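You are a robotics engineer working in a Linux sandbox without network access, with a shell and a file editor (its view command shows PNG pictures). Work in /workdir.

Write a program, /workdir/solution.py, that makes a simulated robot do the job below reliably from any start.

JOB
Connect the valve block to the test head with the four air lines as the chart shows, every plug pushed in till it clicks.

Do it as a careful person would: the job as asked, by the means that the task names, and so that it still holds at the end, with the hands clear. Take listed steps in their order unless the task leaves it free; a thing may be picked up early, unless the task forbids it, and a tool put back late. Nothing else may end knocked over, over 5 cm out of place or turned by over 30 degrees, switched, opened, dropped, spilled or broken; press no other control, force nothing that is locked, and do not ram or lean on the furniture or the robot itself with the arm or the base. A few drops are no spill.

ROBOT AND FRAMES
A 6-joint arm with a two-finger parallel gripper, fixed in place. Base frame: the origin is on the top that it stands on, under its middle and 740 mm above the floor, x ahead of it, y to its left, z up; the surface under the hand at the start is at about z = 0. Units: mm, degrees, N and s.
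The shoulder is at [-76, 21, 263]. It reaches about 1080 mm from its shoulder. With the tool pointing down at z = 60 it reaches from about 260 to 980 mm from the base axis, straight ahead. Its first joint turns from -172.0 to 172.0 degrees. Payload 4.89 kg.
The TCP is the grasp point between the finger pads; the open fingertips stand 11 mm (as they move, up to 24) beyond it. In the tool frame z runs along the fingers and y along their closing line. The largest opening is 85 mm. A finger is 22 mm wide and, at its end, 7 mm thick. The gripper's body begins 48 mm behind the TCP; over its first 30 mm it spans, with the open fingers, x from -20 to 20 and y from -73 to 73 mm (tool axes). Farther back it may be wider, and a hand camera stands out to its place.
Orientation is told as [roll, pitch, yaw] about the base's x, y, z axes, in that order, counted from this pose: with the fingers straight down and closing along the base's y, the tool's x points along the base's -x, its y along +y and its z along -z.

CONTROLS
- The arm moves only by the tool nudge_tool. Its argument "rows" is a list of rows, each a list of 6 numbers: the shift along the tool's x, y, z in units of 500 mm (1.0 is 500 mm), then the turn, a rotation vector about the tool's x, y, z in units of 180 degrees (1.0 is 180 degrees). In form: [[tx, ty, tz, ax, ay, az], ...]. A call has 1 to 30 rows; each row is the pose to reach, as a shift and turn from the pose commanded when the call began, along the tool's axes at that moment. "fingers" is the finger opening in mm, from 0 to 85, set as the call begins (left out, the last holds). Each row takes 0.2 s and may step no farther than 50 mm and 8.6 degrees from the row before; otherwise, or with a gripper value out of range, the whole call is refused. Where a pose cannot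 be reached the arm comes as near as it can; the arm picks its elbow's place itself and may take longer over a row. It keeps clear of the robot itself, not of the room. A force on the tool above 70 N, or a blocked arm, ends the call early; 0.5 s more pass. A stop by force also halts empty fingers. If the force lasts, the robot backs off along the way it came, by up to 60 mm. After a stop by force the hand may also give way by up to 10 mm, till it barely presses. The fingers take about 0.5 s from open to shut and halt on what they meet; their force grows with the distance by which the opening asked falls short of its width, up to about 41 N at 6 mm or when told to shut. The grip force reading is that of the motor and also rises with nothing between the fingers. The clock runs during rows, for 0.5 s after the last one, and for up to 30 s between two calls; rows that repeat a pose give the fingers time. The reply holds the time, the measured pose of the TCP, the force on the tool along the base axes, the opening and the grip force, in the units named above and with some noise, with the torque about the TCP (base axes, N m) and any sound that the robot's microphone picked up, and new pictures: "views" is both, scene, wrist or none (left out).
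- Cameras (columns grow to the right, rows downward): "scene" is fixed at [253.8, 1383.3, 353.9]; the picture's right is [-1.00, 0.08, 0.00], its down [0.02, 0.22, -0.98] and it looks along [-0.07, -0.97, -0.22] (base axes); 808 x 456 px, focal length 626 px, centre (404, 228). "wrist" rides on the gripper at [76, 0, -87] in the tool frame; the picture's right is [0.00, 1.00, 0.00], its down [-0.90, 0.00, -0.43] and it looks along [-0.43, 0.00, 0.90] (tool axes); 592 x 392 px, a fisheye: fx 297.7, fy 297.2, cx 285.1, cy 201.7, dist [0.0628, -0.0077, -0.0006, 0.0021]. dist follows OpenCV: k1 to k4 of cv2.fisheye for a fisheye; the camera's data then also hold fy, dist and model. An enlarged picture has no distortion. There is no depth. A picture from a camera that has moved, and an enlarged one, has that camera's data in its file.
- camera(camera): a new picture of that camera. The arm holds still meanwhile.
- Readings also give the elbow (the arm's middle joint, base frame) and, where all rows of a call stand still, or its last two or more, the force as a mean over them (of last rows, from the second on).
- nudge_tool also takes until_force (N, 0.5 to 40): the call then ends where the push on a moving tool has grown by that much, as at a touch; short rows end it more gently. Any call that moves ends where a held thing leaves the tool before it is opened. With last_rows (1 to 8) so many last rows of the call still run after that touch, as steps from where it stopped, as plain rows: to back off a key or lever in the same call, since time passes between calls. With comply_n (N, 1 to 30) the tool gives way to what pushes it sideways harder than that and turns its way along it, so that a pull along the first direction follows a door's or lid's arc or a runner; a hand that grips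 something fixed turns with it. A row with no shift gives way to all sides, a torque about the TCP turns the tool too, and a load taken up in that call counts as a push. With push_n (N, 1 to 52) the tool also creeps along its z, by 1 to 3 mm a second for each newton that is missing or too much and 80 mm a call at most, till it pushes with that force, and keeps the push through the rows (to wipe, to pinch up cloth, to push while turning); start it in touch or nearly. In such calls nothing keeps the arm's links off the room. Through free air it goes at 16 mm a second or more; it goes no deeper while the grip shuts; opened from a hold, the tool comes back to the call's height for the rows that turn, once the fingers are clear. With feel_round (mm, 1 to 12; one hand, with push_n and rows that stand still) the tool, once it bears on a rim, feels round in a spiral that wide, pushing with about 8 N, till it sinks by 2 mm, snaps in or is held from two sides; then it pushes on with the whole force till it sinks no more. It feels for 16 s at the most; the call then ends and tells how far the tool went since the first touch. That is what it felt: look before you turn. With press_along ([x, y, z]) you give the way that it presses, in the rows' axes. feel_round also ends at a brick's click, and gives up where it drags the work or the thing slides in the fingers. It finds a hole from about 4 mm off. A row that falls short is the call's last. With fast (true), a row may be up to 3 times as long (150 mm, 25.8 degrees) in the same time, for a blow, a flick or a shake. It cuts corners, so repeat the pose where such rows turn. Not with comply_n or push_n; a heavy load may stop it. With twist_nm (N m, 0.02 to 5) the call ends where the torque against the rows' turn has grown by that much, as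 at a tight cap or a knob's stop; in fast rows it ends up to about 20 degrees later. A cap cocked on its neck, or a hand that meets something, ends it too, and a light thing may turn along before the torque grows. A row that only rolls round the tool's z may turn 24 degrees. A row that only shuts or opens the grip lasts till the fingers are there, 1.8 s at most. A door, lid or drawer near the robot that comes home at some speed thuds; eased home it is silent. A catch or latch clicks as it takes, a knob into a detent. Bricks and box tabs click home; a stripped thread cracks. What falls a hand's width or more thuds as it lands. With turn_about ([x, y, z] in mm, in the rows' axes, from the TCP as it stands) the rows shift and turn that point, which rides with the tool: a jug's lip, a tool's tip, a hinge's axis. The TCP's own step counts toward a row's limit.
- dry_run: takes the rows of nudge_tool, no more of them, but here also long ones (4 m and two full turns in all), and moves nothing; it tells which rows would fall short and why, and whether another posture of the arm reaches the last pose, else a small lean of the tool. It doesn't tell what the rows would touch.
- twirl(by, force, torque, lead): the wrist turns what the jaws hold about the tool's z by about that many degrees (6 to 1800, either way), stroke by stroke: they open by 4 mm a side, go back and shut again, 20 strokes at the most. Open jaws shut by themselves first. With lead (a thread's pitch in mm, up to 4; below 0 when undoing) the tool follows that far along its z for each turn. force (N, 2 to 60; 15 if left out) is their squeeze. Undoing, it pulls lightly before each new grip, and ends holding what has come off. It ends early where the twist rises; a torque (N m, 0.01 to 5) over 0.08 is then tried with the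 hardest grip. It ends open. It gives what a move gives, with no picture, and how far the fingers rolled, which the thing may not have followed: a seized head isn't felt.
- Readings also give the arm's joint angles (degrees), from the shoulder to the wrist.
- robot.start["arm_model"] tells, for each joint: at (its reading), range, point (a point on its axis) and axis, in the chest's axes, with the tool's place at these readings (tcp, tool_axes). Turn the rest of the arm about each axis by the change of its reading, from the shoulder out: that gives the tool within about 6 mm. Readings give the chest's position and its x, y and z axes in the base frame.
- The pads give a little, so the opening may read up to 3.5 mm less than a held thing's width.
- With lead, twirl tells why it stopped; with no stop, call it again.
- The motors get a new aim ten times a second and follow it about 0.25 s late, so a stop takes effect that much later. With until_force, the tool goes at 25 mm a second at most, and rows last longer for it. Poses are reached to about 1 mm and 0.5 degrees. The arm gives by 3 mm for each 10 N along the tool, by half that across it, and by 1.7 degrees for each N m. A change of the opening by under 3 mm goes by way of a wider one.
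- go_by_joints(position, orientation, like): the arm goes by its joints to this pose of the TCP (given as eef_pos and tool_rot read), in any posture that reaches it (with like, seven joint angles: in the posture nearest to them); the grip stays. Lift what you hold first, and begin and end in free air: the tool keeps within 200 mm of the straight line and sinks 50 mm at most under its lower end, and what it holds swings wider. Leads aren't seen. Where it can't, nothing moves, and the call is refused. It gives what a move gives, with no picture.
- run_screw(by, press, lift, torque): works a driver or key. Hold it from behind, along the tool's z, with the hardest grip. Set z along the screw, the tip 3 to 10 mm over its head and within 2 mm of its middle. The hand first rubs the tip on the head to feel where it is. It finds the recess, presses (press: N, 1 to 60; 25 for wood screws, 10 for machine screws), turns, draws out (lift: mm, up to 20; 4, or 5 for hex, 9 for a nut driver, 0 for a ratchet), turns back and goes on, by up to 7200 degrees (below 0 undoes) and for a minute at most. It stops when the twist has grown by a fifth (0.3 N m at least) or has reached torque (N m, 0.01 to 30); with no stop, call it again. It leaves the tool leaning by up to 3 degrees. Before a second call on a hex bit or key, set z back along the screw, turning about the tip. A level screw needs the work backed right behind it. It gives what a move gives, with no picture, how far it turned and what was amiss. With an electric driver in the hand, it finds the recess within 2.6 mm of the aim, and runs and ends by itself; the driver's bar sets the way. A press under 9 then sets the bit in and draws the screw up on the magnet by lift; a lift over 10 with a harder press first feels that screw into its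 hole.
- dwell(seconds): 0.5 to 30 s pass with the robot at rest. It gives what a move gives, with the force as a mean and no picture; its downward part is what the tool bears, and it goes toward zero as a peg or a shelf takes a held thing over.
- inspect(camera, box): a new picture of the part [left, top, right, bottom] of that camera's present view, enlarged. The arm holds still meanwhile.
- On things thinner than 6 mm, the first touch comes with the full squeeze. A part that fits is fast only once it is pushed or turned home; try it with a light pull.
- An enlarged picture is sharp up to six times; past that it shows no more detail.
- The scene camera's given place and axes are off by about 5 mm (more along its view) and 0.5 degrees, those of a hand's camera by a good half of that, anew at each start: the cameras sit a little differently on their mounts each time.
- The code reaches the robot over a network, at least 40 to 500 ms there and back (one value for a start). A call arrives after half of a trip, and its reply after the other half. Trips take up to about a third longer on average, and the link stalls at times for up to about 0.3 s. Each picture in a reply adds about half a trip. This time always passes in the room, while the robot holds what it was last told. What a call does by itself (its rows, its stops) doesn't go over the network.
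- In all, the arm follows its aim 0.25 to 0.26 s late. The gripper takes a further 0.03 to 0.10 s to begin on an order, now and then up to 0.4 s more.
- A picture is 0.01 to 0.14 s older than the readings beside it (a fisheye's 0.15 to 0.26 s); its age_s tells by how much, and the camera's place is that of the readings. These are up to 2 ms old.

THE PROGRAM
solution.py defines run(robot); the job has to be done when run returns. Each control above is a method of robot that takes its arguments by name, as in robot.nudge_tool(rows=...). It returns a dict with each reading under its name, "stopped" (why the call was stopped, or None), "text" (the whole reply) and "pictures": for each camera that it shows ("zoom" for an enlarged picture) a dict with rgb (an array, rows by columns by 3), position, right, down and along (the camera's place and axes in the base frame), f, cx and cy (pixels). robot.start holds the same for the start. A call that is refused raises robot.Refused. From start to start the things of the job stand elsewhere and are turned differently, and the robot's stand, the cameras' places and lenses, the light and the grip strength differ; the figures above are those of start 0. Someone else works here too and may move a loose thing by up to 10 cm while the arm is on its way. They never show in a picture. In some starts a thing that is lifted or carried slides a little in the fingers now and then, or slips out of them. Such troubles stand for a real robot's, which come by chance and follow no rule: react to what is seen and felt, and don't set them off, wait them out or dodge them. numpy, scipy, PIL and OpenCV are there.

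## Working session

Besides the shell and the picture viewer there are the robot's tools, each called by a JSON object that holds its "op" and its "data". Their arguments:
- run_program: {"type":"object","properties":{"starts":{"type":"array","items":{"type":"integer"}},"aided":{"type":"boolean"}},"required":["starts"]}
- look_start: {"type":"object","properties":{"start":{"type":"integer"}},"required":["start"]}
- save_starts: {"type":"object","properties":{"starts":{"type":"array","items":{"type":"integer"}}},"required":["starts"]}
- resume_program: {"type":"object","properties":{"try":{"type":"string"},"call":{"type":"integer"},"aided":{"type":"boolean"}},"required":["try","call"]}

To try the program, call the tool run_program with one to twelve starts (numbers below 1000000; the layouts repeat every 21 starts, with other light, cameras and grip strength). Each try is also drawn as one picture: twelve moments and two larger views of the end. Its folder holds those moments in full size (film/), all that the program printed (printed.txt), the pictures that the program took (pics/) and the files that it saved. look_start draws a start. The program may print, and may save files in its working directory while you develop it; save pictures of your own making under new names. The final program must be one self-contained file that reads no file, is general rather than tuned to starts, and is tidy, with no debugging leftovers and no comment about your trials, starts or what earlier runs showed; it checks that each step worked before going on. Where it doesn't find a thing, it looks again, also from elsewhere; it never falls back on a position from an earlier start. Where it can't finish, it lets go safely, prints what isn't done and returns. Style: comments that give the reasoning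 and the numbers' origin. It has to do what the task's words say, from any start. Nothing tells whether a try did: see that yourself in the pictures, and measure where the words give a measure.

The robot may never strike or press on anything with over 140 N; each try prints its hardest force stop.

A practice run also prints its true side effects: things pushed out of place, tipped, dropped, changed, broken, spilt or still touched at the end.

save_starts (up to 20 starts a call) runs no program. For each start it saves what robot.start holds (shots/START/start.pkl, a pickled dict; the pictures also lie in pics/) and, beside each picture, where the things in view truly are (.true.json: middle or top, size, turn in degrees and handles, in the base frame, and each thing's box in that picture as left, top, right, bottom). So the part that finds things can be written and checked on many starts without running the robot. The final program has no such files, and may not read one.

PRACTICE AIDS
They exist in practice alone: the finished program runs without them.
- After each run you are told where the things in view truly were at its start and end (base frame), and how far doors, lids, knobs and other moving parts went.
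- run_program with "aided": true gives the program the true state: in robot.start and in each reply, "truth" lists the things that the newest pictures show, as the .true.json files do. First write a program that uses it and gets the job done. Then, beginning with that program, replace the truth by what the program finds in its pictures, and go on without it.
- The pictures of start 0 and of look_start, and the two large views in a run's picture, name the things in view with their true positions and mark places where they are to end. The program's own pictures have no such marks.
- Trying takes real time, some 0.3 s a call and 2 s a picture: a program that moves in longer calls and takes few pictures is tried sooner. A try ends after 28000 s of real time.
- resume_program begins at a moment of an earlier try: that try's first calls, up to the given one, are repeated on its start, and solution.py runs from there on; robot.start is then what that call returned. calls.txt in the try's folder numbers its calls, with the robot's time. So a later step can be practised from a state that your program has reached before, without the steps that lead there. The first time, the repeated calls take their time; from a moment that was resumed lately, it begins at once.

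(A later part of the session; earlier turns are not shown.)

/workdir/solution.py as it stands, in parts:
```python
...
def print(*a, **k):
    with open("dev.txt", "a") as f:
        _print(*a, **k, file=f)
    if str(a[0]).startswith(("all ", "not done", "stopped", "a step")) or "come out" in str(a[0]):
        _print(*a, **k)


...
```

```bash
cd /workdir && cat src/p6_grips.py
```

```text
# ---------------------------------------------------------------- where to grip

# Depths of a stem's tip in its port: lined up in front of it, and pushed home.
LINED_UP, HOME = -22.0, STEM_END - BODY_HALF
CARRY_HEIGHT = 75.0  # of a carried plug: over the lines that are plugged in
PLUG_WIDTH, HOSE_WIDTH, RELEASE = 2 * BODY_RADIUS, 2 * HOSE_RADIUS, 26.0


def at_depth(port, depth, lift=0.0, roll=0.0):
    """A plug in line with the port, its tip this far inside it."""
    return Plug(PORTS[port] + (depth - STEM_END) * Y + lift * Z, Y, roll=roll)


def in_mouth(plug, port):
    """Whether the plug's stem sticks in this port, home or not."""
    off = plug.middle + STEM_END * plug.axis - PORTS[port]
    return norm(off[::2]) < 10 and off[1] > -2 and plug.axis[1] > 0.8


def hold(reverse, lean, depth=6.0, front=BODY_HALF - 3.0):
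    """The hand's pose in the frame of a plug.

    The fingers lean toward the stem, which keeps the hand off the blocks.  Their
    lowest corner is `depth` under the axis (1 mm over the table) and their foremost
    one `front` ahead of the middle (3 mm off the block, once the plug is home).  With
    `reverse` the camera is over the stem rather than the hose; that takes a half turn
    off the last joint."""
    sin, cos = np.sin(np.radians(lean)), np.cos(np.radians(lean))
    p = np.array([front - TIP * sin - HALF_PAD * cos, 0, TIP * cos + HALF_PAD * abs(sin) - depth])
    return p, hand(180, -lean) if reverse else hand(0, lean)


def holding(plug, grip):
    frame = plug.frame
    return plug.middle + frame @ grip[0], frame @ grip[1]


def backed_off(pose, by):
    return pose[0] - by * pose[1][:, 2], pose[1]


def raised(pose, by):
    return pose[0] + by * Z, pose[1]


def finger_room(pose, balls, width):
    """The best (room, opening, sideways shift) for putting the fingers round a thing of
    this width among these balls.  What lies between the fingers would be gripped too."""
    p, R = pose
    local = (balls[:, :3] - p) @ R
    near = norm(local[:, :2]) < np.maximum(50, 45 - local[:, 2])
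    choices = []
    for play, shift in ((6, 0), (4, 0), (4, 2), (4, -2), (2.5, 0), (2.5, 1), (2.5, -1)):
        opening = width + 2 * play
        boxes = hand_boxes(opening)
        boxes[:6:2, 2] = -opening / 2
        room = np.min(box_distance(local[near] - shift * Y, boxes) - balls[near, 3], initial=12.0)
        choices.append((min(room, 2.0) + 0.25 * (play - abs(shift)), room, opening, shift))
    return max(choices)[1:]


def flat(points):
    """Places on the table as complex numbers; what hangs off its front is folded out."""
    return points[..., 0] + 1j * (points[..., 1] + np.minimum(points[..., 2], 0))


def coil(course):
    """By how many degrees a line turns to the left in all; 0 if it is less than a U."""
    headings = np.degrees(np.unwrap(np.angle(np.diff(flat(course[::5])))))
    total = headings[-1] - headings[0]
    return total * (abs(total) > 130)


def against_blocks(points, before):
    """How deep places on the table (complex) have got into the blocks since they were at
    `before`, and the way out.  What was deep inside already lies on top of a block."""
    ways = np.array([-1, 1, -1j, 1j])
    sides = BLOCKS[[2, 6], :4] * (-1, 1, -1, 1) + HOSE_RADIUS
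    out, earlier = ((p[..., None, None] * ways.conj()).real - sides for p in (points, before))
    side = earlier.argmax(-1)
    depth = -np.take_along_axis(out, side[..., None], -1)[..., 0] * ((out.max(-1) < 0) & (earlier.max(-1) > -15))
    return depth.sum(-1), (ways[side] * (depth > 0)).sum(-1)


def dragged(course, held, shifts, spins, tied, rest=0, aloft=False):
    """How a line moves if it is gripped at course[held] and shifted (complex) and turned,
    step by step, and then left to itself for `rest` steps.  `shifts` and `spins` have a
    row for each step and a column for each move to be tried; the result has 15 points
    along the line for each of these.  With `aloft` its first end is in the air on the way.

    The hose is a springy rod that rubs on the table, except near the fingers, which lift
    it.  As measured on moved lines, its stiffness outweighs that friction over 140 mm,
    and slight bends stay.  It slides along the blocks.  Each step is the least sum of
    bending and rubbing, found by reweighted least squares; it is good to about 15 mm."""
    n, moves = 15, shifts.shape[1]
    at, link = np.linspace(0, len(course) - 1, n), LINE_LENGTH / (n - 1)
    start, pivot = np.interp(at, np.arange(len(course)), flat(course)), flat(course[held])
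    lengths, pinned = np.abs(np.diff(start)), np.argsort(np.abs(at - held))[:2]
    # The unknowns are the first point's x and y and the links' headings.
    x = np.tile([start[0].real, start[0].imag, *np.unwrap(np.angle(np.diff(start)))], (moves, 1))
    bend = np.diff(np.eye(n + 1)[2:], axis=0)
    spring = 140.0 ** 3 / link ** 2 * bend.T @ bend
    weight = np.array([2.5] + [1] * (n - 2) + [2.5])  # plugs are heavier than hose
    points, slid, bent = np.tile(start, (moves, 1)), np.full((moves, n), 8.0), np.full((moves, n - 2), 0.05)
    history = []
    for step in range(len(shifts) + rest):
        aims, fixed, rubbing, before = points.copy(), np.zeros(n, bool), weight, x
        fixed[-2:] = tied
        if step < len(shifts):
            fixed[pinned] = True
            aims[:, pinned] = (pivot + shifts[step, :, None]
                               + np.outer(np.exp(1j * np.radians(spins[step])), start[pinned] - pivot))
            rubbing = weight * np.where((np.abs(at - held) < 14) | (aloft & (at < held)), 0.02, 1)
        for _ in range(3):
            links = lengths * np.exp(1j * x[:, 2:])
            slopes = np.concatenate([np.broadcast_to([1, 1j], (moves, n, 2)),
                                     1j * links[:, None] * np.tri(n, n - 1, -1)], 2)
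            weighed = slopes.conj().swapaxes(1, 2) * np.where(fixed, 30.0, rubbing / slid)[:, None]
            sticking = (bend.T * (9000 / link / bent)[:, None]) @ bend
            depth, way = against_blocks(points, aims)
            outward = (way.conj()[..., None] * slopes).real.swapaxes(1, 2)
            pull = ((weighed @ (aims - points)[..., None]).real - spring @ x[..., None]
                    - sticking @ (x - before)[..., None] + 5 * outward @ depth[..., None])
            stiffness = (weighed @ slopes).real + spring + sticking + 5 * outward @ outward.swapaxes(1, 2)
            x = x + np.linalg.solve(stiffness, pull)[..., 0]
            points = np.cumsum(np.column_stack([x[:, :2] @ (1, 1j), lengths * np.exp(1j * x[:, 2:])]), 1)
            slid, bent = np.maximum(np.abs(points - aims), 0.7), np.maximum(np.abs((x - before) @ bend.T), 0.01)
        history.append(points)
    history = np.array(history)
    return np.stack([history.real, history.imag, np.full(history.shape, BODY_RADIUS)], -1)


def front_of(points, xs):
    """At each of these x, the y of the foremost of these points near it; inf where there is none."""
    points = points.reshape(-1, 3)
    return np.where(np.abs(xs[:, None] - points[:, 0]) < 22, points[:, 1], np.inf).min(1)


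@dataclasses.dataclass
class Task:
    """One end of a line and the port that it has to go into."""
    line: Line
    port: int
    plug: Plug  # None if it isn't seen
    course: np.ndarray  # of the line, from this end
    tied: bool  # whether the other end is plugged in
    towed: list = ()  # where the plug lay before each earlier tow

    def spin(self, axis):
        """The turn that lines up a plug with this axis.  Where it is nearly a half turn,
        it goes the way that leaves the line as a plain U."""
        usual = -30 if self.port < 4 else 30
        return usual + wrap(90 - heading_of(axis) - usual)

    def shut_in(self):
        """Whether this end lies on the blocks, behind them, or so close in front of them that
        plugs in the ports would cover it."""
        return -45 < self.course[0, 0] < 395 and self.course[0, 1] > -50

    def hanging(self):
        """Whether this end hangs down off the table while the other one holds the line."""
        return self.tied and self.course[0, 2] < -30

    def slack(self, held, places):
        """How much of the hose is to spare if course[held] is taken to these places.  It
        can bend from 25 mm behind the middle of the plug that is home."""
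        spare = LINE_LENGTH - 10 * held - 25 - norm(places - self.course[-1] + 25 * Y)
        return np.where(self.tied, spare, np.inf)

    def swing_height(self, held, goals):
        """How high over these goals course[held] is carried, so that a hanging end comes up:
        even held level, it droops by its whole length."""
        heights = np.arange(40, 10 * held + 41, 10)
        return 30 + 10 * np.maximum((self.slack(held, goals[:, None] + heights[:, None] * Z) > 25).sum(1), 1)

    def slipping(self):
        """Whether the line hangs off the table with nothing but friction to hold it."""
        return not self.tied and self.course[:, 2].min() < -20

    def wound(self):
        """Whether the line is loose and bent to a U.  It springs open at a touch then."""
        return not self.tied and coil(self.course) != 0

    def outcome(self):
        """The shapes that the line takes on its way into the port."""
        shift = flat(at_depth(self.port, HOME).middle) - flat(self.course[0])
        spin = self.spin(self.course[0] - self.course[3] if self.plug is None else self.plug.axis)
        t = np.linspace(0, 1, 8)[1:]  # it is carried to 42 mm short of home, and goes in from there
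        shifts, spins = np.append(t * (shift - 42j), [shift - 20j, shift]), np.append(t, [1, 1]) * spin
        return dragged(self.course, 0, shifts[:, None], spins[:, None], self.tied)[:, 0]


@dataclasses.dataclass
class Tow:
    """A way to bring a plug into the open."""
    thing: Plug  # what is gripped: a piece of hose, or the plug itself
    width: float
    balls: np.ndarray  # what lies round it
    lift: float
    slack: callable  # of the line with this thing at given places
    height: float  # over the place where it is put down
    shift: np.ndarray = None
    spin: float = 0.0
    score: float = 0.0  # 40 at best
    partial: bool = False  # whether a second tow will be needed
    after: np.ndarray = None  # the line's shape


@dataclasses.dataclass
class Pick:
    """A way to pick something up and take it somewhere."""
    grip: tuple  # the hand's pose in the frame of what it holds
    pose: tuple  # of the hand, as it grips
    opening: float
    room: float  # between the fingers and other lines
    path: list = None  # of the hand from there on


class Planner:
    def __init__(self, room):
        self.room, self.arm = room, room.arm
        self.grips = [self.grips_for(port) for port in range(8)]

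    def fits(self, port, grip, roll):
        """Whether hand and wrist stay clear of the blocks on the way into this port, even
        if a plug that slides in the fingers lets them go 4 mm too far."""
        p, R = holding(at_depth(port, HOME, roll=roll), grip)
        body = hand_points(RELEASE)[hand_points(RELEASE)[:, 2] < -15]
        return (self.room.clearance(p, R, RELEASE) > 1 and self.room.distance(p + 4 * Y + body @ R.T).min() > 5
                and self.room.clearance(*backed_off((p, R), 45), RELEASE) > 5
                and all(self.room.clearance(*holding(at_depth(port, -30, lift, roll), grip), 14) > 5
                        for lift in (0, CARRY_HEIGHT - PORT_Z)))

    def grips_for(self, port):
        """(grip, roll) for this port, the most upright first: of either kind, the most
        upright one that fits and one that leans 10 degrees more."""
        found = []
        for reverse, lean, roll in sorted(itertools.product((False, True), range(18, 43, 4), (0, 12, -12, 24, -24)),
                                          key=lambda c: 6 * c[0] + c[1] + 0.5 * abs(c[2])):
            leans = [other for kind, other, _ in found if kind == reverse]
            wanted = not leans or (len(leans) == 1 and lean >= leans[0] + 10)
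            if wanted and self.fits(port, hold(reverse, lean), roll):
                found.append((reverse, lean, roll))
        return [(hold(reverse, lean), roll) for reverse, lean, roll in found]

    def reach(self, thing, grip, balls, width, least):
        """The pick of a plug or a piece of hose with this grip; None if the hand can't get
        there, or if the fingers would have less than `least` room."""
        pose = holding(thing, grip)
        if self.arm.solve(*pose) is None:
            return None
        room, opening, shift = finger_room(pose, balls, width)
        over = over_table(*pose, 14)
        if room < least or over < -1.5:
            return None
        pose = raised((pose[0] + shift * pose[1][:, 1], pose[1]), max(0.5 - over, 0))
        if any(self.room.clearance(*at, opening) < 1.5 for at in (pose, backed_off(pose, 20), backed_off(pose, 45))):
            return None
        return Pick(grip, pose, opening, room)

    def turnable(self, pick, end, spin):
        """Whether the joints let the hand go from the pick to the pose `end`, turning by `spin`."""
        return self.arm.joints_allow([pick.pose] + self.arm.route(raised(pick.pose, 25), end, 0, 0, spin))

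    def carry(self, pick, colour, end, spin, lift, slack=None):
        """The path that lifts what was picked and takes it to the hand's pose `end`.  `slack`
        tells how much hose is to spare with it at given places; the path doesn't pull on that."""
        p, R = pick.grip
        load = (np.array([[STEM_END, 0, 0], [0, 0, -BODY_RADIUS], [0, 0, 0]]) - p) @ R
        for up in (raised(pick.pose, lift), raised(pick.pose, 25), backed_off(pick.pose, 35)):
            if min(self.room.clearance(*pose, 14) for pose in spaced([pick.pose, up], 12.0, 8.0)[1:]) < 4:
                continue
            for path in self.room.ways(up, end, 14, spin, (colour, load)):
                spare = [0] if slack is None else slack(np.array([p + R @ load[2] for p, R in [pick.pose, up] + path]))
                if min(spare) > min(spare[0], 5) - 5:
                    return [up] + path
        return None

    def to_port(self, task, plug, balls, least, with_path=True):
        """The ways to pick this plug up and line it up with its port."""
        port, spin = task.port, task.spin(plug.axis)
        for grip, roll in self.grips[port]:
            lined_up = holding(at_depth(port, LINED_UP, roll=roll), grip)
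            if in_mouth(plug, port):
                pick = self.reach(dataclasses.replace(plug, roll=roll), grip, balls, PLUG_WIDTH, least - 2)
                if pick is not None:
                    yield dataclasses.replace(pick, path=[(pick.pose[0] - 16 * Y, pick.pose[1]), lined_up])
                continue
            pick = self.reach(plug, grip, balls, PLUG_WIDTH, least)
            over = holding(at_depth(port, -30, CARRY_HEIGHT - PORT_Z, roll), grip)
            if pick is None or not self.turnable(pick, over, spin):
                continue
            if with_path:
                pick.path = self.carry(pick, task.line.colour, over, spin, max(CARRY_HEIGHT - plug.middle[2], 35))
                if pick.path is None:
                    continue
                pick.path += [raised(lined_up, 12), lined_up]
            yield pick

    def tow_picks(self, tow, least):
        """The ways to grip what is to be towed.  A plug in a crowd can also be held by either
        end of its body, or by its upper half: then the fingers stay over the hoses beside it."""
        upright, is_plug = -pitch_of(tow.thing.axis), tow.width == PLUG_WIDTH
        depth = 6.0 if is_plug or tow.thing.middle[2] > 18 else 3.0
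        choices = [(lean, depth, 8 * np.sin(np.radians(lean)), least)
                   for lean in dict.fromkeys((round(upright / 2), round(upright), 22, -22))]
        if is_plug:
            choices += [(0, 6.0, ahead, least) for ahead in (9, -9, 16, -16)]
            choices += [(0, 1.0, ahead, least - 2) for ahead in (0, 12, -12)]
        for (lean, depth, ahead, least), reverse in itertools.product(choices, (False, True)):
            grip = hold(reverse, lean, depth, HALF_PAD + ahead)
            pick = self.reach(tow.thing, grip, tow.balls, tow.width, least)
            if pick is not None:
                yield pick

    def to_drop(self, tow, picks, colour, with_path=True):
        """Those of the picks with which the thing can be put down again, just over other lines."""
        place, heading = (tow.thing.middle + tow.shift) * (1, 1, 0), heading_of(tow.thing.axis) + tow.spin
        goal = Plug(place + 19 * Z, direction(heading))
        for pick in picks:
            down = holding(goal, pick.grip)
            over = raised(down, tow.height)
            if (self.room.clearance(*down, RELEASE) < 8 or finger_room(down, self.room.balls(but=colour), 14)[0] < 0
                    or not self.turnable(pick, over, tow.spin)):
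                continue
            path = self.carry(pick, colour, over, tow.spin, tow.lift, tow.slack) if with_path else []
            if path is not None:
                yield dataclasses.replace(pick, path=path + [down])

    def openness(self, places, others=()):
        """How far plugs at these places are from the nearest thing that hinders a grip:
        the hand's half width from the blocks, the table's edges, the ends of the arm's
        reach, other lines.  More than 40 mm is of no further use."""
        x, y = places[..., 0], places[..., 1]
        radius = norm((places - self.arm.from_base(self.arm.kinematics.shoulder))[..., :2])
        d = [self.room.distance(places + 90 * Z) - 55, self.room.distance(places + 150 * Z) - 55,
             self.room.distance(places) - 25, from_edge(places) - 10,
             0.3 * np.abs(x - 175) - y - 40, radius - 290, 900 - radius]
        if len(others):
            d.append(cKDTree(others[:, :2]).query(places[..., :2])[0])
        return np.minimum(np.min(d, 0), 40)

    def tow_spots(self, task, least):
        """(place along the course, tow, picks) for the three spots nearest to the plug
        where the line can be gripped, and for the farthest one."""
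        line, course, spots = task.line, task.course, []
        others, whole = self.room.balls(but=line.colour), line.balls()
        for k in (0, *range(5, 45, 2)) if task.tied else (0, *range(5, 52, 2), len(course) - 1):
            if 0 < k < len(course) - 1:
                thing, width = line.piece(course[k]), HOSE_WIDTH
                own = whole[norm(whole[:, :3] - course[k - 4:k + 5, None]).min(0) > 9]
            else:
                thing = next((plug for plug in line.plugs if norm(plug.middle - course[k]) < 1), None)
                width, own = PLUG_WIDTH, line.balls(but=thing)
            if thing is None or abs(pitch_of(thing.axis)) > 60 or (spots and k < spots[-1][0] + 4):
                continue
            # An end that lies over the blocks or hangs off the table needs more lift.
            top = course[:k + 1 if task.tied else None, 2]
            lift = max(35 if top.min() > -5 else 100, top.max() + 30 - thing.middle[2])
            slack = functools.partial(task.slack, k)
            tow = Tow(thing, width, np.concatenate([others, own]), lift, slack, max(22, 0.6 * lift))
            picks = list(self.tow_picks(tow, least))
            if picks:
                spots.append((k, tow, picks))
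        return spots[:3] + spots[3:][-1:]

    def tow_gain(self, task, tow, after, others):
        """The worth of each of these shapes that a tow may leave the line in."""
        if task.wound() and tow.width == PLUG_WIDTH:  # it is enough to draw its ends apart
            span = np.minimum(norm(after[:, -1] - after[:, 0]), 0.8 * LINE_LENGTH)
            return 0.5 * (span - norm(task.course[-1] - task.course[0]))
        # A free plug is best; a free piece of hose near it at least allows a better tow.
        return (self.openness(after, others) - np.append(0, 30 + 4 * np.arange(14))).max(1)

    def tow_risk(self, task, held, goals, shapes, others):
        """What may go wrong as task.course[held] is taken to each of the goals, in the
        units of `tow_gain`; `shapes` are the line's on the way."""
        course, after = task.course, shapes[-1]
        # A line that falls off the table is lost.  The farther a part moves, the less
        # certain is where it ends.
        edge = from_edge(shapes[-3:]).min(0) - 10 - 0.25 * np.abs(flat(after) - flat(shapes[0]))
        risk = 0.2 * np.maximum(25 - edge, 0).sum(1)
        inside = self.room.distance(shapes[::2, :, :-2]) < -2  # a hose that is bent round a block may snag
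        risk += 10 * (inside.any(0) & ~inside[0]).sum(1)
        if course[0, 1] < 0:  # a stem that is driven against a block's face sticks there
            tips = shapes[:, :, 0] + STEM_END * unit(shapes[:, :, 0] - shapes[:, :, 1])
            risk += 2 * np.maximum(-self.room.distance(tips + 10 * Z) - 5, 0).max(0)
        if not task.tied:  # the other plug has to be gripped too
            risk += 0.4 * np.maximum(self.openness(course[-1]) - self.openness(after[:, -1]), 0)
        if task.hanging():  # what is still below the edge when the hand is highest stays there
            raised_by = np.hypot(task.swing_height(held, goals), 0.6 * (goals[:, 1] - TABLE_FRONT))
            return risk + np.maximum(10 * held + 20 - raised_by, 0)
        if held > 8 and len(others):
            # A plug that trails over the table catches on hoses.
            risk += 3 * (cKDTree(others[:, :2]).query(shapes[1:, :, 0, :2])[0] < 15).sum(0)
            # A hose that is pushed along buckles if another one lies on it.
            if cKDTree(others[:, :3]).query(course[:held] + HOSE_WIDTH * Z)[0].min() < 4:
                risk += 0.4 * np.maximum((after[:, 0] - course[0]) @ unit(course[0] - course[3]), 0)
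        # A plug that tows haven't moved springs back, or other hoses hold it.  It needs a long
        # pull, and from far off one along its own hose.
        futile = sum(norm(place - course[0]) < 30 for place in task.towed)
        drawn = norm(goals - course[held - 8]) - 80 if held > 8 else norm(goals - course[held])
        return risk + futile * 0.25 * np.clip(150 - drawn, 0, 150)

    def tows(self, task, least, price):
        """(tow, pick) for moves that promise to leave the plug where it can be picked, the
        best first.  price(shapes) is taken off the score of a move with these shapes."""
        course, colour = task.course, task.line.colour
        others = self.room.balls(but=colour)
        turns = (0, -30, 30, -60, 60) + (-90, 90, -120, 120) * bool(task.hanging())
        moves = np.array([(length, heading, spin) for length in (0, 45, 80, 125, 180, 250, 320)
                          for heading in range(0, 360, 20 if length else 360) for spin in turns][1:])
        options = []
        for k, tow, picks in self.tow_spots(task, least):
            shifts = np.array([length * direction(heading) for length, heading, _ in moves])
            goals = (tow.thing.middle + shifts) * (1, 1, 0) + BODY_RADIUS * Z
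            foremost = np.clip(course[k, 1], TABLE_FRONT + 30, TABLE_FRONT + 70)
            fine = (self.openness(goals) > -10) & (goals[:, 1] > foremost)
            if task.tied:  # the plug and the bend behind it take up some of the length
                fine &= norm(goals - course[-1] + 50 * Y) < LINE_LENGTH - 10 * k - 85
            if not fine.any():
                continue
            shifts, spins, goals = shifts[fine], moves[fine, 2], goals[fine]
            heights = task.swing_height(k, goals) if task.hanging() else np.full(len(goals), tow.height)
            t = np.linspace(0, 1, 8)[1:, None]
            shapes = dragged(course, k, t * (shifts @ (1, 1j, 0)), t * spins, task.tied, 2, task.hanging())
            score = self.tow_gain(task, tow, shapes[-1], others) - self.tow_risk(task, k, goals, shapes, others)
            score -= 0.4 * k + 0.05 * norm(shifts) + 0.1 * np.abs(spins)  # small moves from near by are surer
            options += [(dataclasses.replace(tow, shift=shifts[j], spin=spins[j], score=score[j] - price(shapes[:, j]),
                                             height=heights[j], after=shapes[-1, j]), picks)
                        for j in np.argsort(-score)[:25]]
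        while options:
            tow, picks = options.pop(np.argmax([option[0].score for option in options]))
            plug = Plug(tow.after[0], unit(tow.after[0] - tow.after[1]))
            if tow.partial or task.wound() or any(self.to_port(task, plug, others, 1.0, False)):
                for pick in itertools.islice(self.to_drop(tow, picks, colour, False), 1):
                    yield tow, pick
            else:  # a second tow will be needed, and the same one again if the plug has hardly moved
                penalty = 25 + max(40 - norm(plug.middle - course[0]), 0)
                options.append((dataclasses.replace(tow, score=tow.score - penalty, partial=True), picks))
```

```bash
cd /workdir && cat src/p7_job.py
```

```text
# ---------------------------------------------------------------- the job

PORT_NAMES = ([f"valve port {k}" for k in range(1, 5)]
              + [f"the head's {place} port" for place in ("first", "second", "third", "fourth")])
# Camera places and aims that show the bench in front of the blocks and behind them,
# and others for a line that those don't show.
SURVEY = (((-40, -250, 380), (-40, -100, 0)), ((150, 20, 400), (150, -10, 0)), ((340, -250, 380), (340, -100, 0)))
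FARTHER = (((400, -420, 330), (480, -200, 0)), ((100, -400, 330), (100, -250, 0)),
           ((-200, -300, 330), (-280, -150, 0)), ((200, 170, 380), (200, 170, 0)))
# A port draws in a stem that is up to 1.6 mm off.  The fingers centre a plug sideways,
# so after a miss its height is the first thing to doubt.  Offsets (x, z) to try:
SEARCH = ((0, 0), (0, -2.2), (0, 2.2), (-2.2, 0), (2.2, 0), (0, -4.4), (0, 4.4),
          (-2, -2.2), (2, -2.2), (-2, 2.2), (2, 2.2))
MOST_STEPS = 60


class Job:
    def __init__(self, robot):
        self.arm = Arm(robot)
        self.room = Room(self.arm)
        self.planner = None
        self.wiring = {}  # colour: (valve port, head port)
        self.seated = set()  # ports whose plug has clicked and is still home
        self.lines = {}
        self.efforts = [0] * 8  # steps taken for each port
        self.misses = [0] * 8  # failed grips and pushes since its line was last moved
        self.towed = [[] for _ in range(8)]  # see Task
        self.idle = 0  # rounds in a row in which nothing could be gripped
        self.random = np.random.default_rng(0)

    def prepare(self):
        self.arm.unfold()
        labels = measure_bench(self.arm, self.room, find_bench(self.arm, self.room))
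        self.wiring = read_chart(self.arm, self.room, labels)
        self.planner = Planner(self.room)

    # ---- looking

    def sight(self, places, target, headings):
        view = self.room.look_from(places, target, headings)
        return [] if view is None else [Sight(view, self.room, self.arm.pose, 85)]

    def sights_of(self, target, headings):
        """Two views from near by, far enough apart to tell heights."""
        sights, ahead, side = [], direction(headings[0]), direction(headings[0] + 90)
        side = side * np.sign((self.arm.p - target) @ side + 1e-6)
        for sign in (1, -1):
            places = [target + height * (Z + sign * across * side - back * ahead) for height in (190, 260, 340)
                      for across, back in ((0.3, 0.15), (0.05, 0.15), (0.55, 0.15), (0.3, 0.6), (-0.2, 0.6))]
            for earlier in sights:
                places = [p for p in places if norm(unit(p - target) - unit(earlier.view.pos - target)) > 0.33]
            sights += self.sight(places, target, headings)
        return sights

    def ends(self, line):
        """The line's known ends as (place, plug): those that are plugged in first, with no
        plug, then the loose plugs.  Failing these, the farthest point of its hose."""
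        homes = [at_depth(port, HOME).middle for port in self.wiring[line.colour] if port in self.seated]
        plugs = [plug for plug in line.plugs if all(norm(plug.middle - home) > 20 for home in homes)]
        ends = [(home, None) for home in homes] + [(plug.middle, plug) for plug in plugs]
        return ends or [(line.points[norm(line.points - line.points.mean(0)).argmax()], None)]

    def survey(self):
        """Find all lines.  Where a plug is missing, look at the place where its hose ends."""
        sights = []
        for stations in (SURVEY[::1 if self.arm.p[0] < 150 else -1], FARTHER):
            for place, target in stations:
                place = place + self.random.uniform(-20, 20, 3)  # what one survey misses, the next may see
                sights += self.sight(self.room.around(place), target, (90, 270))
            self.note_lines([Line(sights, colour, self.room) for colour in COLOURS])
            if len(self.lines) == 4:
                break
        for colour, line in list(self.lines.items()):
            ends = self.ends(line)
            if len(ends) == 1:
                end = line.course(ends[0][0])[-2]
                more = self.sights_of(np.append(end[:2], max(end[2], 0)), (90, 270, 180, 0))
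                self.note_lines([Line(sights + more, colour, self.room)])

    def note_lines(self, lines):
        """A whole line has some 400 points; other colours that blend where they cross make up to 100."""
        self.lines.update({line.colour: line for line in lines})
        self.lines = {colour: line for colour, line in self.lines.items() if len(line.points) > 100}
        self.room.lines = {colour: line.balls() for colour, line in self.lines.items()}

    def look_closely(self, colour, thing, width, balls, heading):
        """A plug or a piece of hose measured from near by, and what lies round it; None if
        it isn't there any more."""
        sights = self.sights_of(thing.middle, (heading, heading + 40, heading - 40))
        if len(sights) < 2:
            return None
        close = {c: Line(sights, c, self.room, near=thing.middle) for c in COLOURS}
        if width == PLUG_WIDTH:
            found = next((plug for plug in close[colour].plugs if norm(plug.middle - thing.middle) < 15), None)
        else:
            line = close.pop(colour)
            still_there = np.any(norm(line.points - thing.middle) < 4)
            found = line.piece(thing.middle) or (thing if still_there else None)
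        if found is None:
            return None
        if width == HOSE_WIDTH:
            found.axis *= np.sign(found.axis @ thing.axis)
        # Two views can't tell the height of a hose that runs the way the camera has moved,
        # so what seems to be in the air counts only if the survey showed it too.
        near = np.concatenate([line.balls(but=found) for line in close.values()])
        near = near[(near[:, 2] < 15) | (cKDTree(balls[:, :3]).query(near[:, :3])[0] < 6)]
        # What the survey showed still counts, less its error of about 2 mm.
        return found, np.concatenate([balls - (0, 0, 0, 2), near])

    def check_ports(self):
        """Look at the plugs that have clicked, and strike off any that are no longer home."""
        self.arm.heard.clear()
        for block in (range(4), range(4, 8)):
            doubtful = self.seated.intersection(block)
            for headings in ((90, 60, 120), (140, 40, 180)):
                sights = self.sights_of(PORTS[block].mean(0) - 30 * Y, headings) if doubtful else []
                for colour, ports in self.wiring.items():
                    for port in doubtful.intersection(ports):
                        home = at_depth(port, HOME)
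                        plug = fit_plug(sights, colour, home.middle, home.axis)
                        seen = plug is not None and plug.misfit < 0.3
                        empty = any(ring_near(sight.view, PORTS[port], X) is not None for sight in sights)
                        # Pictures tell a plug's depth to about a mm; one that is loose stands 3 mm out or more.
                        if home.middle[1] - plug.middle[1] > 3 if seen else empty:
                            print(f"the {colour} plug has come out of {PORT_NAMES[port]}")
                            self.seated.remove(port)
                        if seen or empty:
                            doubtful.remove(port)

    # ---- choosing

    def balls_round(self, task):
        return np.concatenate([self.room.balls(but=task.line.colour), task.line.balls(but=task.plug)])

    def least_room(self, task):
        """Fingers that brush a hose push it aside.  After a miss they are given more room,
        and when nothing else can be done, less."""
        return -0.5 + 1.5 * min(self.misses[task.port], 2) - 2.0 * self.idle

    def rough_pick(self, task):
        """A pick that looks possible in the survey's pictures, or None."""
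        if task.plug is None or self.misses[task.port] >= 3:
            return None
        picks = self.planner.to_port(task, task.plug, self.balls_round(task), self.least_room(task) - 1, False)
        return next(picks, None)

    def loose_lines(self, but):
        return [line for colour, line in self.lines.items()
                if line is not but and not self.seated.issuperset(self.wiring[colour])]

    def jostling(self, task, shapes, lifted=False):
        """How much the other loose lines are upset if this one takes these shapes in turn;
        `lifted` if its ends rise to the ports."""
        harm = 0.0
        for other in self.loose_lines(but=task.line):
            # A line that lies in front is pushed toward the edge, unless this one rides over it.
            lying = other.solid[other.solid[:, 2] < 12]
            before, after = (front_of(points, lying[:, 0]) for points in (task.course, shapes))
            pushed = (lying[:, 1] < before + 3) & (before < np.inf) & (after - HOSE_WIDTH < lying[:, 1])
            push = 0.2 * (lying[pushed, 1] - after[pushed]) + 2 * np.maximum(TABLE_FRONT + 90 - after[pushed], 0)
            harm += push.max(initial=0) * (0.2 if task.line.lies_on(other) else 1)
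            # A line that lies on this one is dragged along, and slides down a lifted hose toward the edge.
            gaps = [norm(shapes[0] - place) for place in other.lies_on(task.line)]
            under = [gap.argmin() for gap in gaps if gap.min() < 30]  # farther off, colours have blended
            drag = norm(shapes[:, under] - shapes[0, under]).max(initial=0)
            harm += 0.3 * drag + 2 * lifted * np.clip(drag - 40, 0, 50)
            # A plug under a hose can't be gripped.
            harm += sum(20 for plug in other.plugs if plug.middle[2] < 25 and norm(shapes[-1] - plug.middle).min() < 30)
        return harm

    def tows(self, task):
        """The ways to tow this end.  The more steps it has taken already, the more freely they are chosen."""
        freedom = 6.0 * max(self.efforts[task.port] - 1, 0)
        return self.planner.tows(task, self.least_room(task) + 0.5,
                                 lambda shapes: 0.5 * self.jostling(task, shapes) - freedom * self.random.random())

    def harm(self, task):
        """What doing this task and then the line's other end would make harder, in the units of `cost`."""
        shapes, harm = task.outcome(), 0.0
        if not task.tied:
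            # A hose that is pushed along bows out, and the other end has to be gripped next.
            room = min(task.course[:, 1].min(), TABLE_FRONT + 50)
            harm += 4 * max(room - shapes[..., 1].min(), 0)
            course = ndimage.zoom(shapes[-1, ::-1], (56 / 15, 1), order=1)
            harm += 0.8 * (40 - self.planner.openness(course[:1], self.room.balls(but=task.line.colour))[0])
            second = Task(task.line, sum(self.wiring[task.line.colour]) - task.port, None, course, True)
            shapes = np.concatenate([shapes, second.outcome()[:, ::-1]])
        return harm + self.jostling(task, shapes, lifted=True)

    def tasks_of(self, line):
        """The line's loose ends, each with its port.  The left end goes to the valve block;
        of a line that is bent to a U, the end that is on the left once the U faces the ports."""
        ports = [port for port in self.wiring[line.colour] if port not in self.seated]
        ends = self.ends(line)[:2]
        course = line.course(*(place for place, _ in ends))
        sides = [(ends[1][1] if len(ends) == 2 else None, course[::-1]), (ends[0][1], course)][:len(ports)]
        sides.sort(key=lambda side: (coil(side[1]) < 0, 2 * side[1][0, 0] - side[1][5, 0]))
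        return [Task(line, port, *side, len(ports) == 1, self.towed[port]) for port, side in zip(ports, sides)]

    def cost(self, task):
        """The lower, the sooner.  A plug that needs a tow first costs about 50 more.

        A line that is plugged in at both ends makes a U that reaches to the table's front
        edge and pushes loose lines off it.  So the lines are taken from the front to the
        back, each at both ends before the next, unless that does more harm.  Before that,
        plugs are brought out of places where they would be shut in, upper lines first.
        Most urgent is a line that could fall, by sliding or by springing open."""
        if task.slipping():
            cost = -500
        elif task.shut_in():
            under = any(other.lies_on(task.line) for other in self.loose_lines(but=task.line))
            cost = -400 if task.wound() else -190 if under else -240
        else:
            cost = self.harm(task) + 0.3 * np.median(task.course[:, 1]) - 40 * task.tied
        near_edge = np.clip(TABLE_FRONT + 70 - task.course[:, 1].min(), 0, 60)
        return cost - 1.5 * near_edge + 30 * self.efforts[task.port]

    def walled_in(self, task):
        """Whether this end of a loose line lies well beyond where the hand can get, as by the robot's foot."""
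        if task.tied or self.efforts[task.port] >= 3 or self.planner.openness(task.course[0]) > -45:
            return False
        return task.plug is None or not any(self.planner.to_port(task, task.plug, np.zeros((0, 4)), 0, False))

    def tasks(self):
        """What could be done next, the cheapest first."""
        tasks = [task for line in self.lines.values() for task in self.tasks_of(line)]
        costs, lowest, ready = {task.port: self.cost(task) for task in tasks}, np.inf, []
        # A tow adds to the cost, the more the poorer it is.  It takes long to plan,
        # so that is done only for tasks that could still come first.
        for task in sorted(tasks, key=lambda task: costs[task.port]):
            if self.rough_pick(task) is None:
                costs[task.port] += 40
                if costs[task.port] < lowest:
                    costs[task.port] += 2 * max(20 - next((tow.score for tow, _ in self.tows(task)), -100), 0)
            else:
                ready.append(task)
            lowest = min(lowest, costs[task.port])
        # A line that is plugged in can't be pulled along any more, so an end that is walled in comes out first.
        for task, end in itertools.product(ready, tasks):
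            if end.line is task.line and self.walled_in(end):
                costs[end.port] = min(costs[end.port], costs[task.port] - 1)
        self.dev_costs = [(costs[task.port], task) for task in tasks]  # DEV
        return sorted(tasks, key=lambda task: costs[task.port])

    # ---- handling

    def grip(self, picks, width):
        """Grip by the first of these picks that the arm can get to.  Returns the pick; False
        if the fingers don't get hold of a thing this wide; None if the arm gets to none."""
        arm = self.arm
        for pick in picks:
            way = self.room.way_to(backed_off(pick.pose, 35), pick.opening)
            if way is None or not arm.robot_allows(way + [pick.pose] + pick.path):
                continue
            if arm.follow(way, fingers=pick.opening) and arm.go(*backed_off(pick.pose, 17)):
                if arm.feel([pick.pose], 5, 5.0) and norm(arm.p - pick.pose[0]) > 2:  # off, with nothing in the way
                    arm.feel([pick.pose], 5, 5.0)
                if norm(arm.p - pick.pose[0]) < 2.5:
                    arm.go(fingers=0, hold=2)
                    if self.holds(width):
                        return pick
            self.let_go(pick.opening)
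            return False
        return None

    def holds(self, width):
        return width - 3.5 < self.arm.gap < width + 1.5

    def let_go(self, opening=RELEASE):
        self.arm.go(fingers=max(opening, self.arm.gap), hold=2)
        self.arm.go(*backed_off(self.arm.pose, 45))

    def tip_in_hand(self, colour, plug, port):
        """The place of the held plug's tip in the tool's axes, from a picture of it in front
        of its port; `plug` tells how it was gripped.  None if no plug of this colour is there."""
        arm = self.arm
        view = arm.look()
        held = Plug(arm.p + arm.R @ plug.middle, arm.R @ plug.axis)
        pixels = view.project([held.middle - 25 * Y, PORTS[port], held.middle + 12 * X, held.middle - 12 * X])
        seen = slip_seen(arm.view(arm.zoom("wrist", arm.picture, pixels, 12, 100)), colour, held)
        if seen is None:
            return None
        # The shaded edge reads 0.9 mm short, give or take 0.6.  A plug slides along its
        # axis (some 4 mm) more readily than it sits too high or low (1.5 mm).
        slip, across = seen[0] + 0.9, seen[1]
        share = across * (0, 4.0 ** 2, 1.5 ** 2)
        return plug.middle + STEM_END * plug.axis + (abs(slip) > 1.5) * slip * share / (share @ across) @ arm.R

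    def push_in(self, port, tip, R):
        """Push the held plug into its port; True once it has clicked.  `tip` is its tip in
        the tool's axes, R the hand's orientation."""
        arm = self.arm

        def place(depth):
            return PORTS[port] + aside + depth * Y - R @ tip

        def depth():
            return (arm.p + arm.R @ tip)[1]

        def push(force):
            """The arm gives by about 3 mm, so it aims that much beyond home."""
            arm.go(place(HOME + 4), R, step=1.0, until_force=force, hold=2)

        def clicked():
            return any("snap" in sound for sound in arm.heard[heard:])

        aside, heard = np.zeros(3), len(arm.heard)
        arm.go(place(-9), R)
        for x, z in SEARCH:
            aside = x * X + z * Z
            if not (arm.go(place(-3), R, step=10.0) and self.holds(PLUG_WIDTH)):
                break
            # The latch takes 9 to 13 N; over 20 N the plug slides in the fingers.
            for force in (13, 20, 20):
                before = depth()
                push(force)
                if clicked():
                    return True
                if depth() < 2 or (force == 20 and depth() < before + 1.5):
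                    break
            # Nearly home but no click: it is held askew, or has slid back so that the fingers
            # meet the block first.  A new grip farther back mends both.
            if depth() > 7:
                arm.go(arm.p - 1.0 * Y, R)
                arm.go(fingers=PLUG_WIDTH + 5, hold=2)
                arm.go(arm.p - 5 * Y, R)
                arm.go(fingers=0, hold=2)
                if self.holds(PLUG_WIDTH) and not clicked():
                    push(20)
                if clicked():
                    return True
                break
            arm.go(place(-5), R, step=5.0)
        arm.go(place(LINED_UP), R, step=10.0)
        return False

    def connect(self, task):
        """Pick the plug up and push it in; None if it turns out that it can't be gripped."""
        arm, colour, port = self.arm, task.line.colour, task.port
        pick = self.rough_pick(task)
        if pick is None:
            return None
        seen = self.look_closely(colour, task.plug, PLUG_WIDTH, self.balls_round(task), hand_angles(pick.pose[1])[0])
        pick = seen and self.grip(self.planner.to_port(task, *seen, self.least_room(task)), PLUG_WIDTH)
        if not pick:
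            return None if seen and pick is None else False
        # The fingers centre the plug between them.
        plug = Plug((seen[0].middle - arm.p) @ arm.R * (1, 0, 1), unit(seen[0].axis @ arm.R * (1, 0, 1)))
        if arm.follow(pick.path, step=20.0):
            tip = self.tip_in_hand(colour, plug, port)
            if tip is not None and self.push_in(port, tip, pick.path[-1][1]):
                self.seated.add(port)
                print(f"the {colour} plug has clicked into {PORT_NAMES[port]}")
            elif self.holds(PLUG_WIDTH):  # let go here, the hose would spring away
                arm.follow(pick.path[::-1] + [raised(pick.pose, 10)], step=20.0)
        self.let_go()
        return port in self.seated

    def tow(self, task):
        """Bring a plug into the open; None if no way is found."""
        colour, least, tried = task.line.colour, self.least_room(task), []
        for tow, pick in self.tows(task):
            # A much poorer tow may do harm; it waits till there is nothing else to do.
            if len(tried) >= 3 or (tried and tow.score < tried[0].score - 40 and not self.idle):
                break
            if any(tow.thing is other.thing for other in tried) or not any(self.planner.to_drop(tow, [pick], colour)):
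                continue
            tried.append(tow)
            seen = self.look_closely(colour, tow.thing, tow.width, tow.balls, hand_angles(pick.pose[1])[0])
            if seen is None:
                continue
            self.dev_tow(task, tow)  # DEV
            tow = dataclasses.replace(tow, thing=seen[0], balls=seen[1])
            pick = self.grip(self.planner.to_drop(tow, self.planner.tow_picks(tow, least), colour), tow.width)
            if pick:
                # Seated plugs come out at 9 N, so the tow ends where the hose snags.
                if not self.arm.feel(pick.path, 9, 20.0) and self.holds(tow.width):
                    self.arm.feel([raised(pick.pose, 12)], 9, 20.0)
                self.let_go(pick.opening)
                self.towed[task.port].append(task.course[0])
                print(f"the {colour} line has been moved to free its plug")
            if pick is not None:
                return bool(pick)
        return None

    def step(self):
        """Look, and work on the most pressing task that can be worked on; False if there is none."""
        self.survey()
        if any(len(self.ends(line)) > 2 for line in self.lines.values()):
            self.check_ports()
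        for task in self.tasks():
            done = self.connect(task)
            if done is None:
                done = self.tow(task)
                if done:
                    self.misses[task.port] = 0
            self.efforts[task.port] += 1
            self.misses[task.port] += done is False
            if done is not None:
                return True
        return False

    def work(self):
        for _ in range(MOST_STEPS):
            # A plug that comes out pops.
            if len(self.seated) == 8 or any("pop" in sound for sound in self.arm.heard):
                self.check_ports()
            if len(self.seated) == 8:
                return
            try:
                self.idle = 0 if self.step() else self.idle + 1
            except (self.arm.robot.Refused, ValueError, IndexError) as error:  # or pictures that make no sense
                print(f"a step has been given up: {error}")
                self.withdraw()
                self.idle += 1
            if self.idle >= 5:
                raise Trouble("no plug is left that can be seen and gripped")
        raise Trouble("too many steps have failed")

    def withdraw(self):
        """Let go of whatever is held, and leave the hand high over the bench."""
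        if self.arm.gap < RELEASE:
            self.let_go()
        if self.arm.p[2] < 150:
            self.arm.go(self.arm.p + (150 - self.arm.p[2]) * Z)

    def report(self):
        if not self.wiring:
            print("not done: no line is connected")
        for colour, ports in self.wiring.items():
            for port in set(ports) - self.seated:
                print(f"not done: the {colour} line isn't in {PORT_NAMES[port]}")
        if len(self.seated) == 8:
            print("all four lines are connected as the chart shows")


def run(robot):
    job = Job(robot)
    try:
        job.prepare()
        job.work()
    except (Trouble, robot.Refused) as trouble:
        print(f"stopped: {trouble}")
    job.withdraw()
    job.report()
```

```bash
cd /workdir && cat src/p*.py | grep -v "# DEV" > solution.py && python -c "import ast;ast.parse(open('solution.py').read());print('ok')" && awk 'length>120' solution.py | wc -l && grep -n -i -E "dev|debug|trial|start [0-9]|truth|pickle|open\(" solution.py; wc -l solution.py; python -m pyflakes solution.py 2>&1 | head; cp solution.py bak/final_v12.py; ls runs/060_start505; cat runs/060_start505/printed.txt
```

```text
ok
0
2110 solution.py
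python3.13: No module named pyflakes
calls.txt
dev.txt
film
film.png
log.pkl
pics
printed.txt
solution.py
all four lines are connected as the chart shows
```

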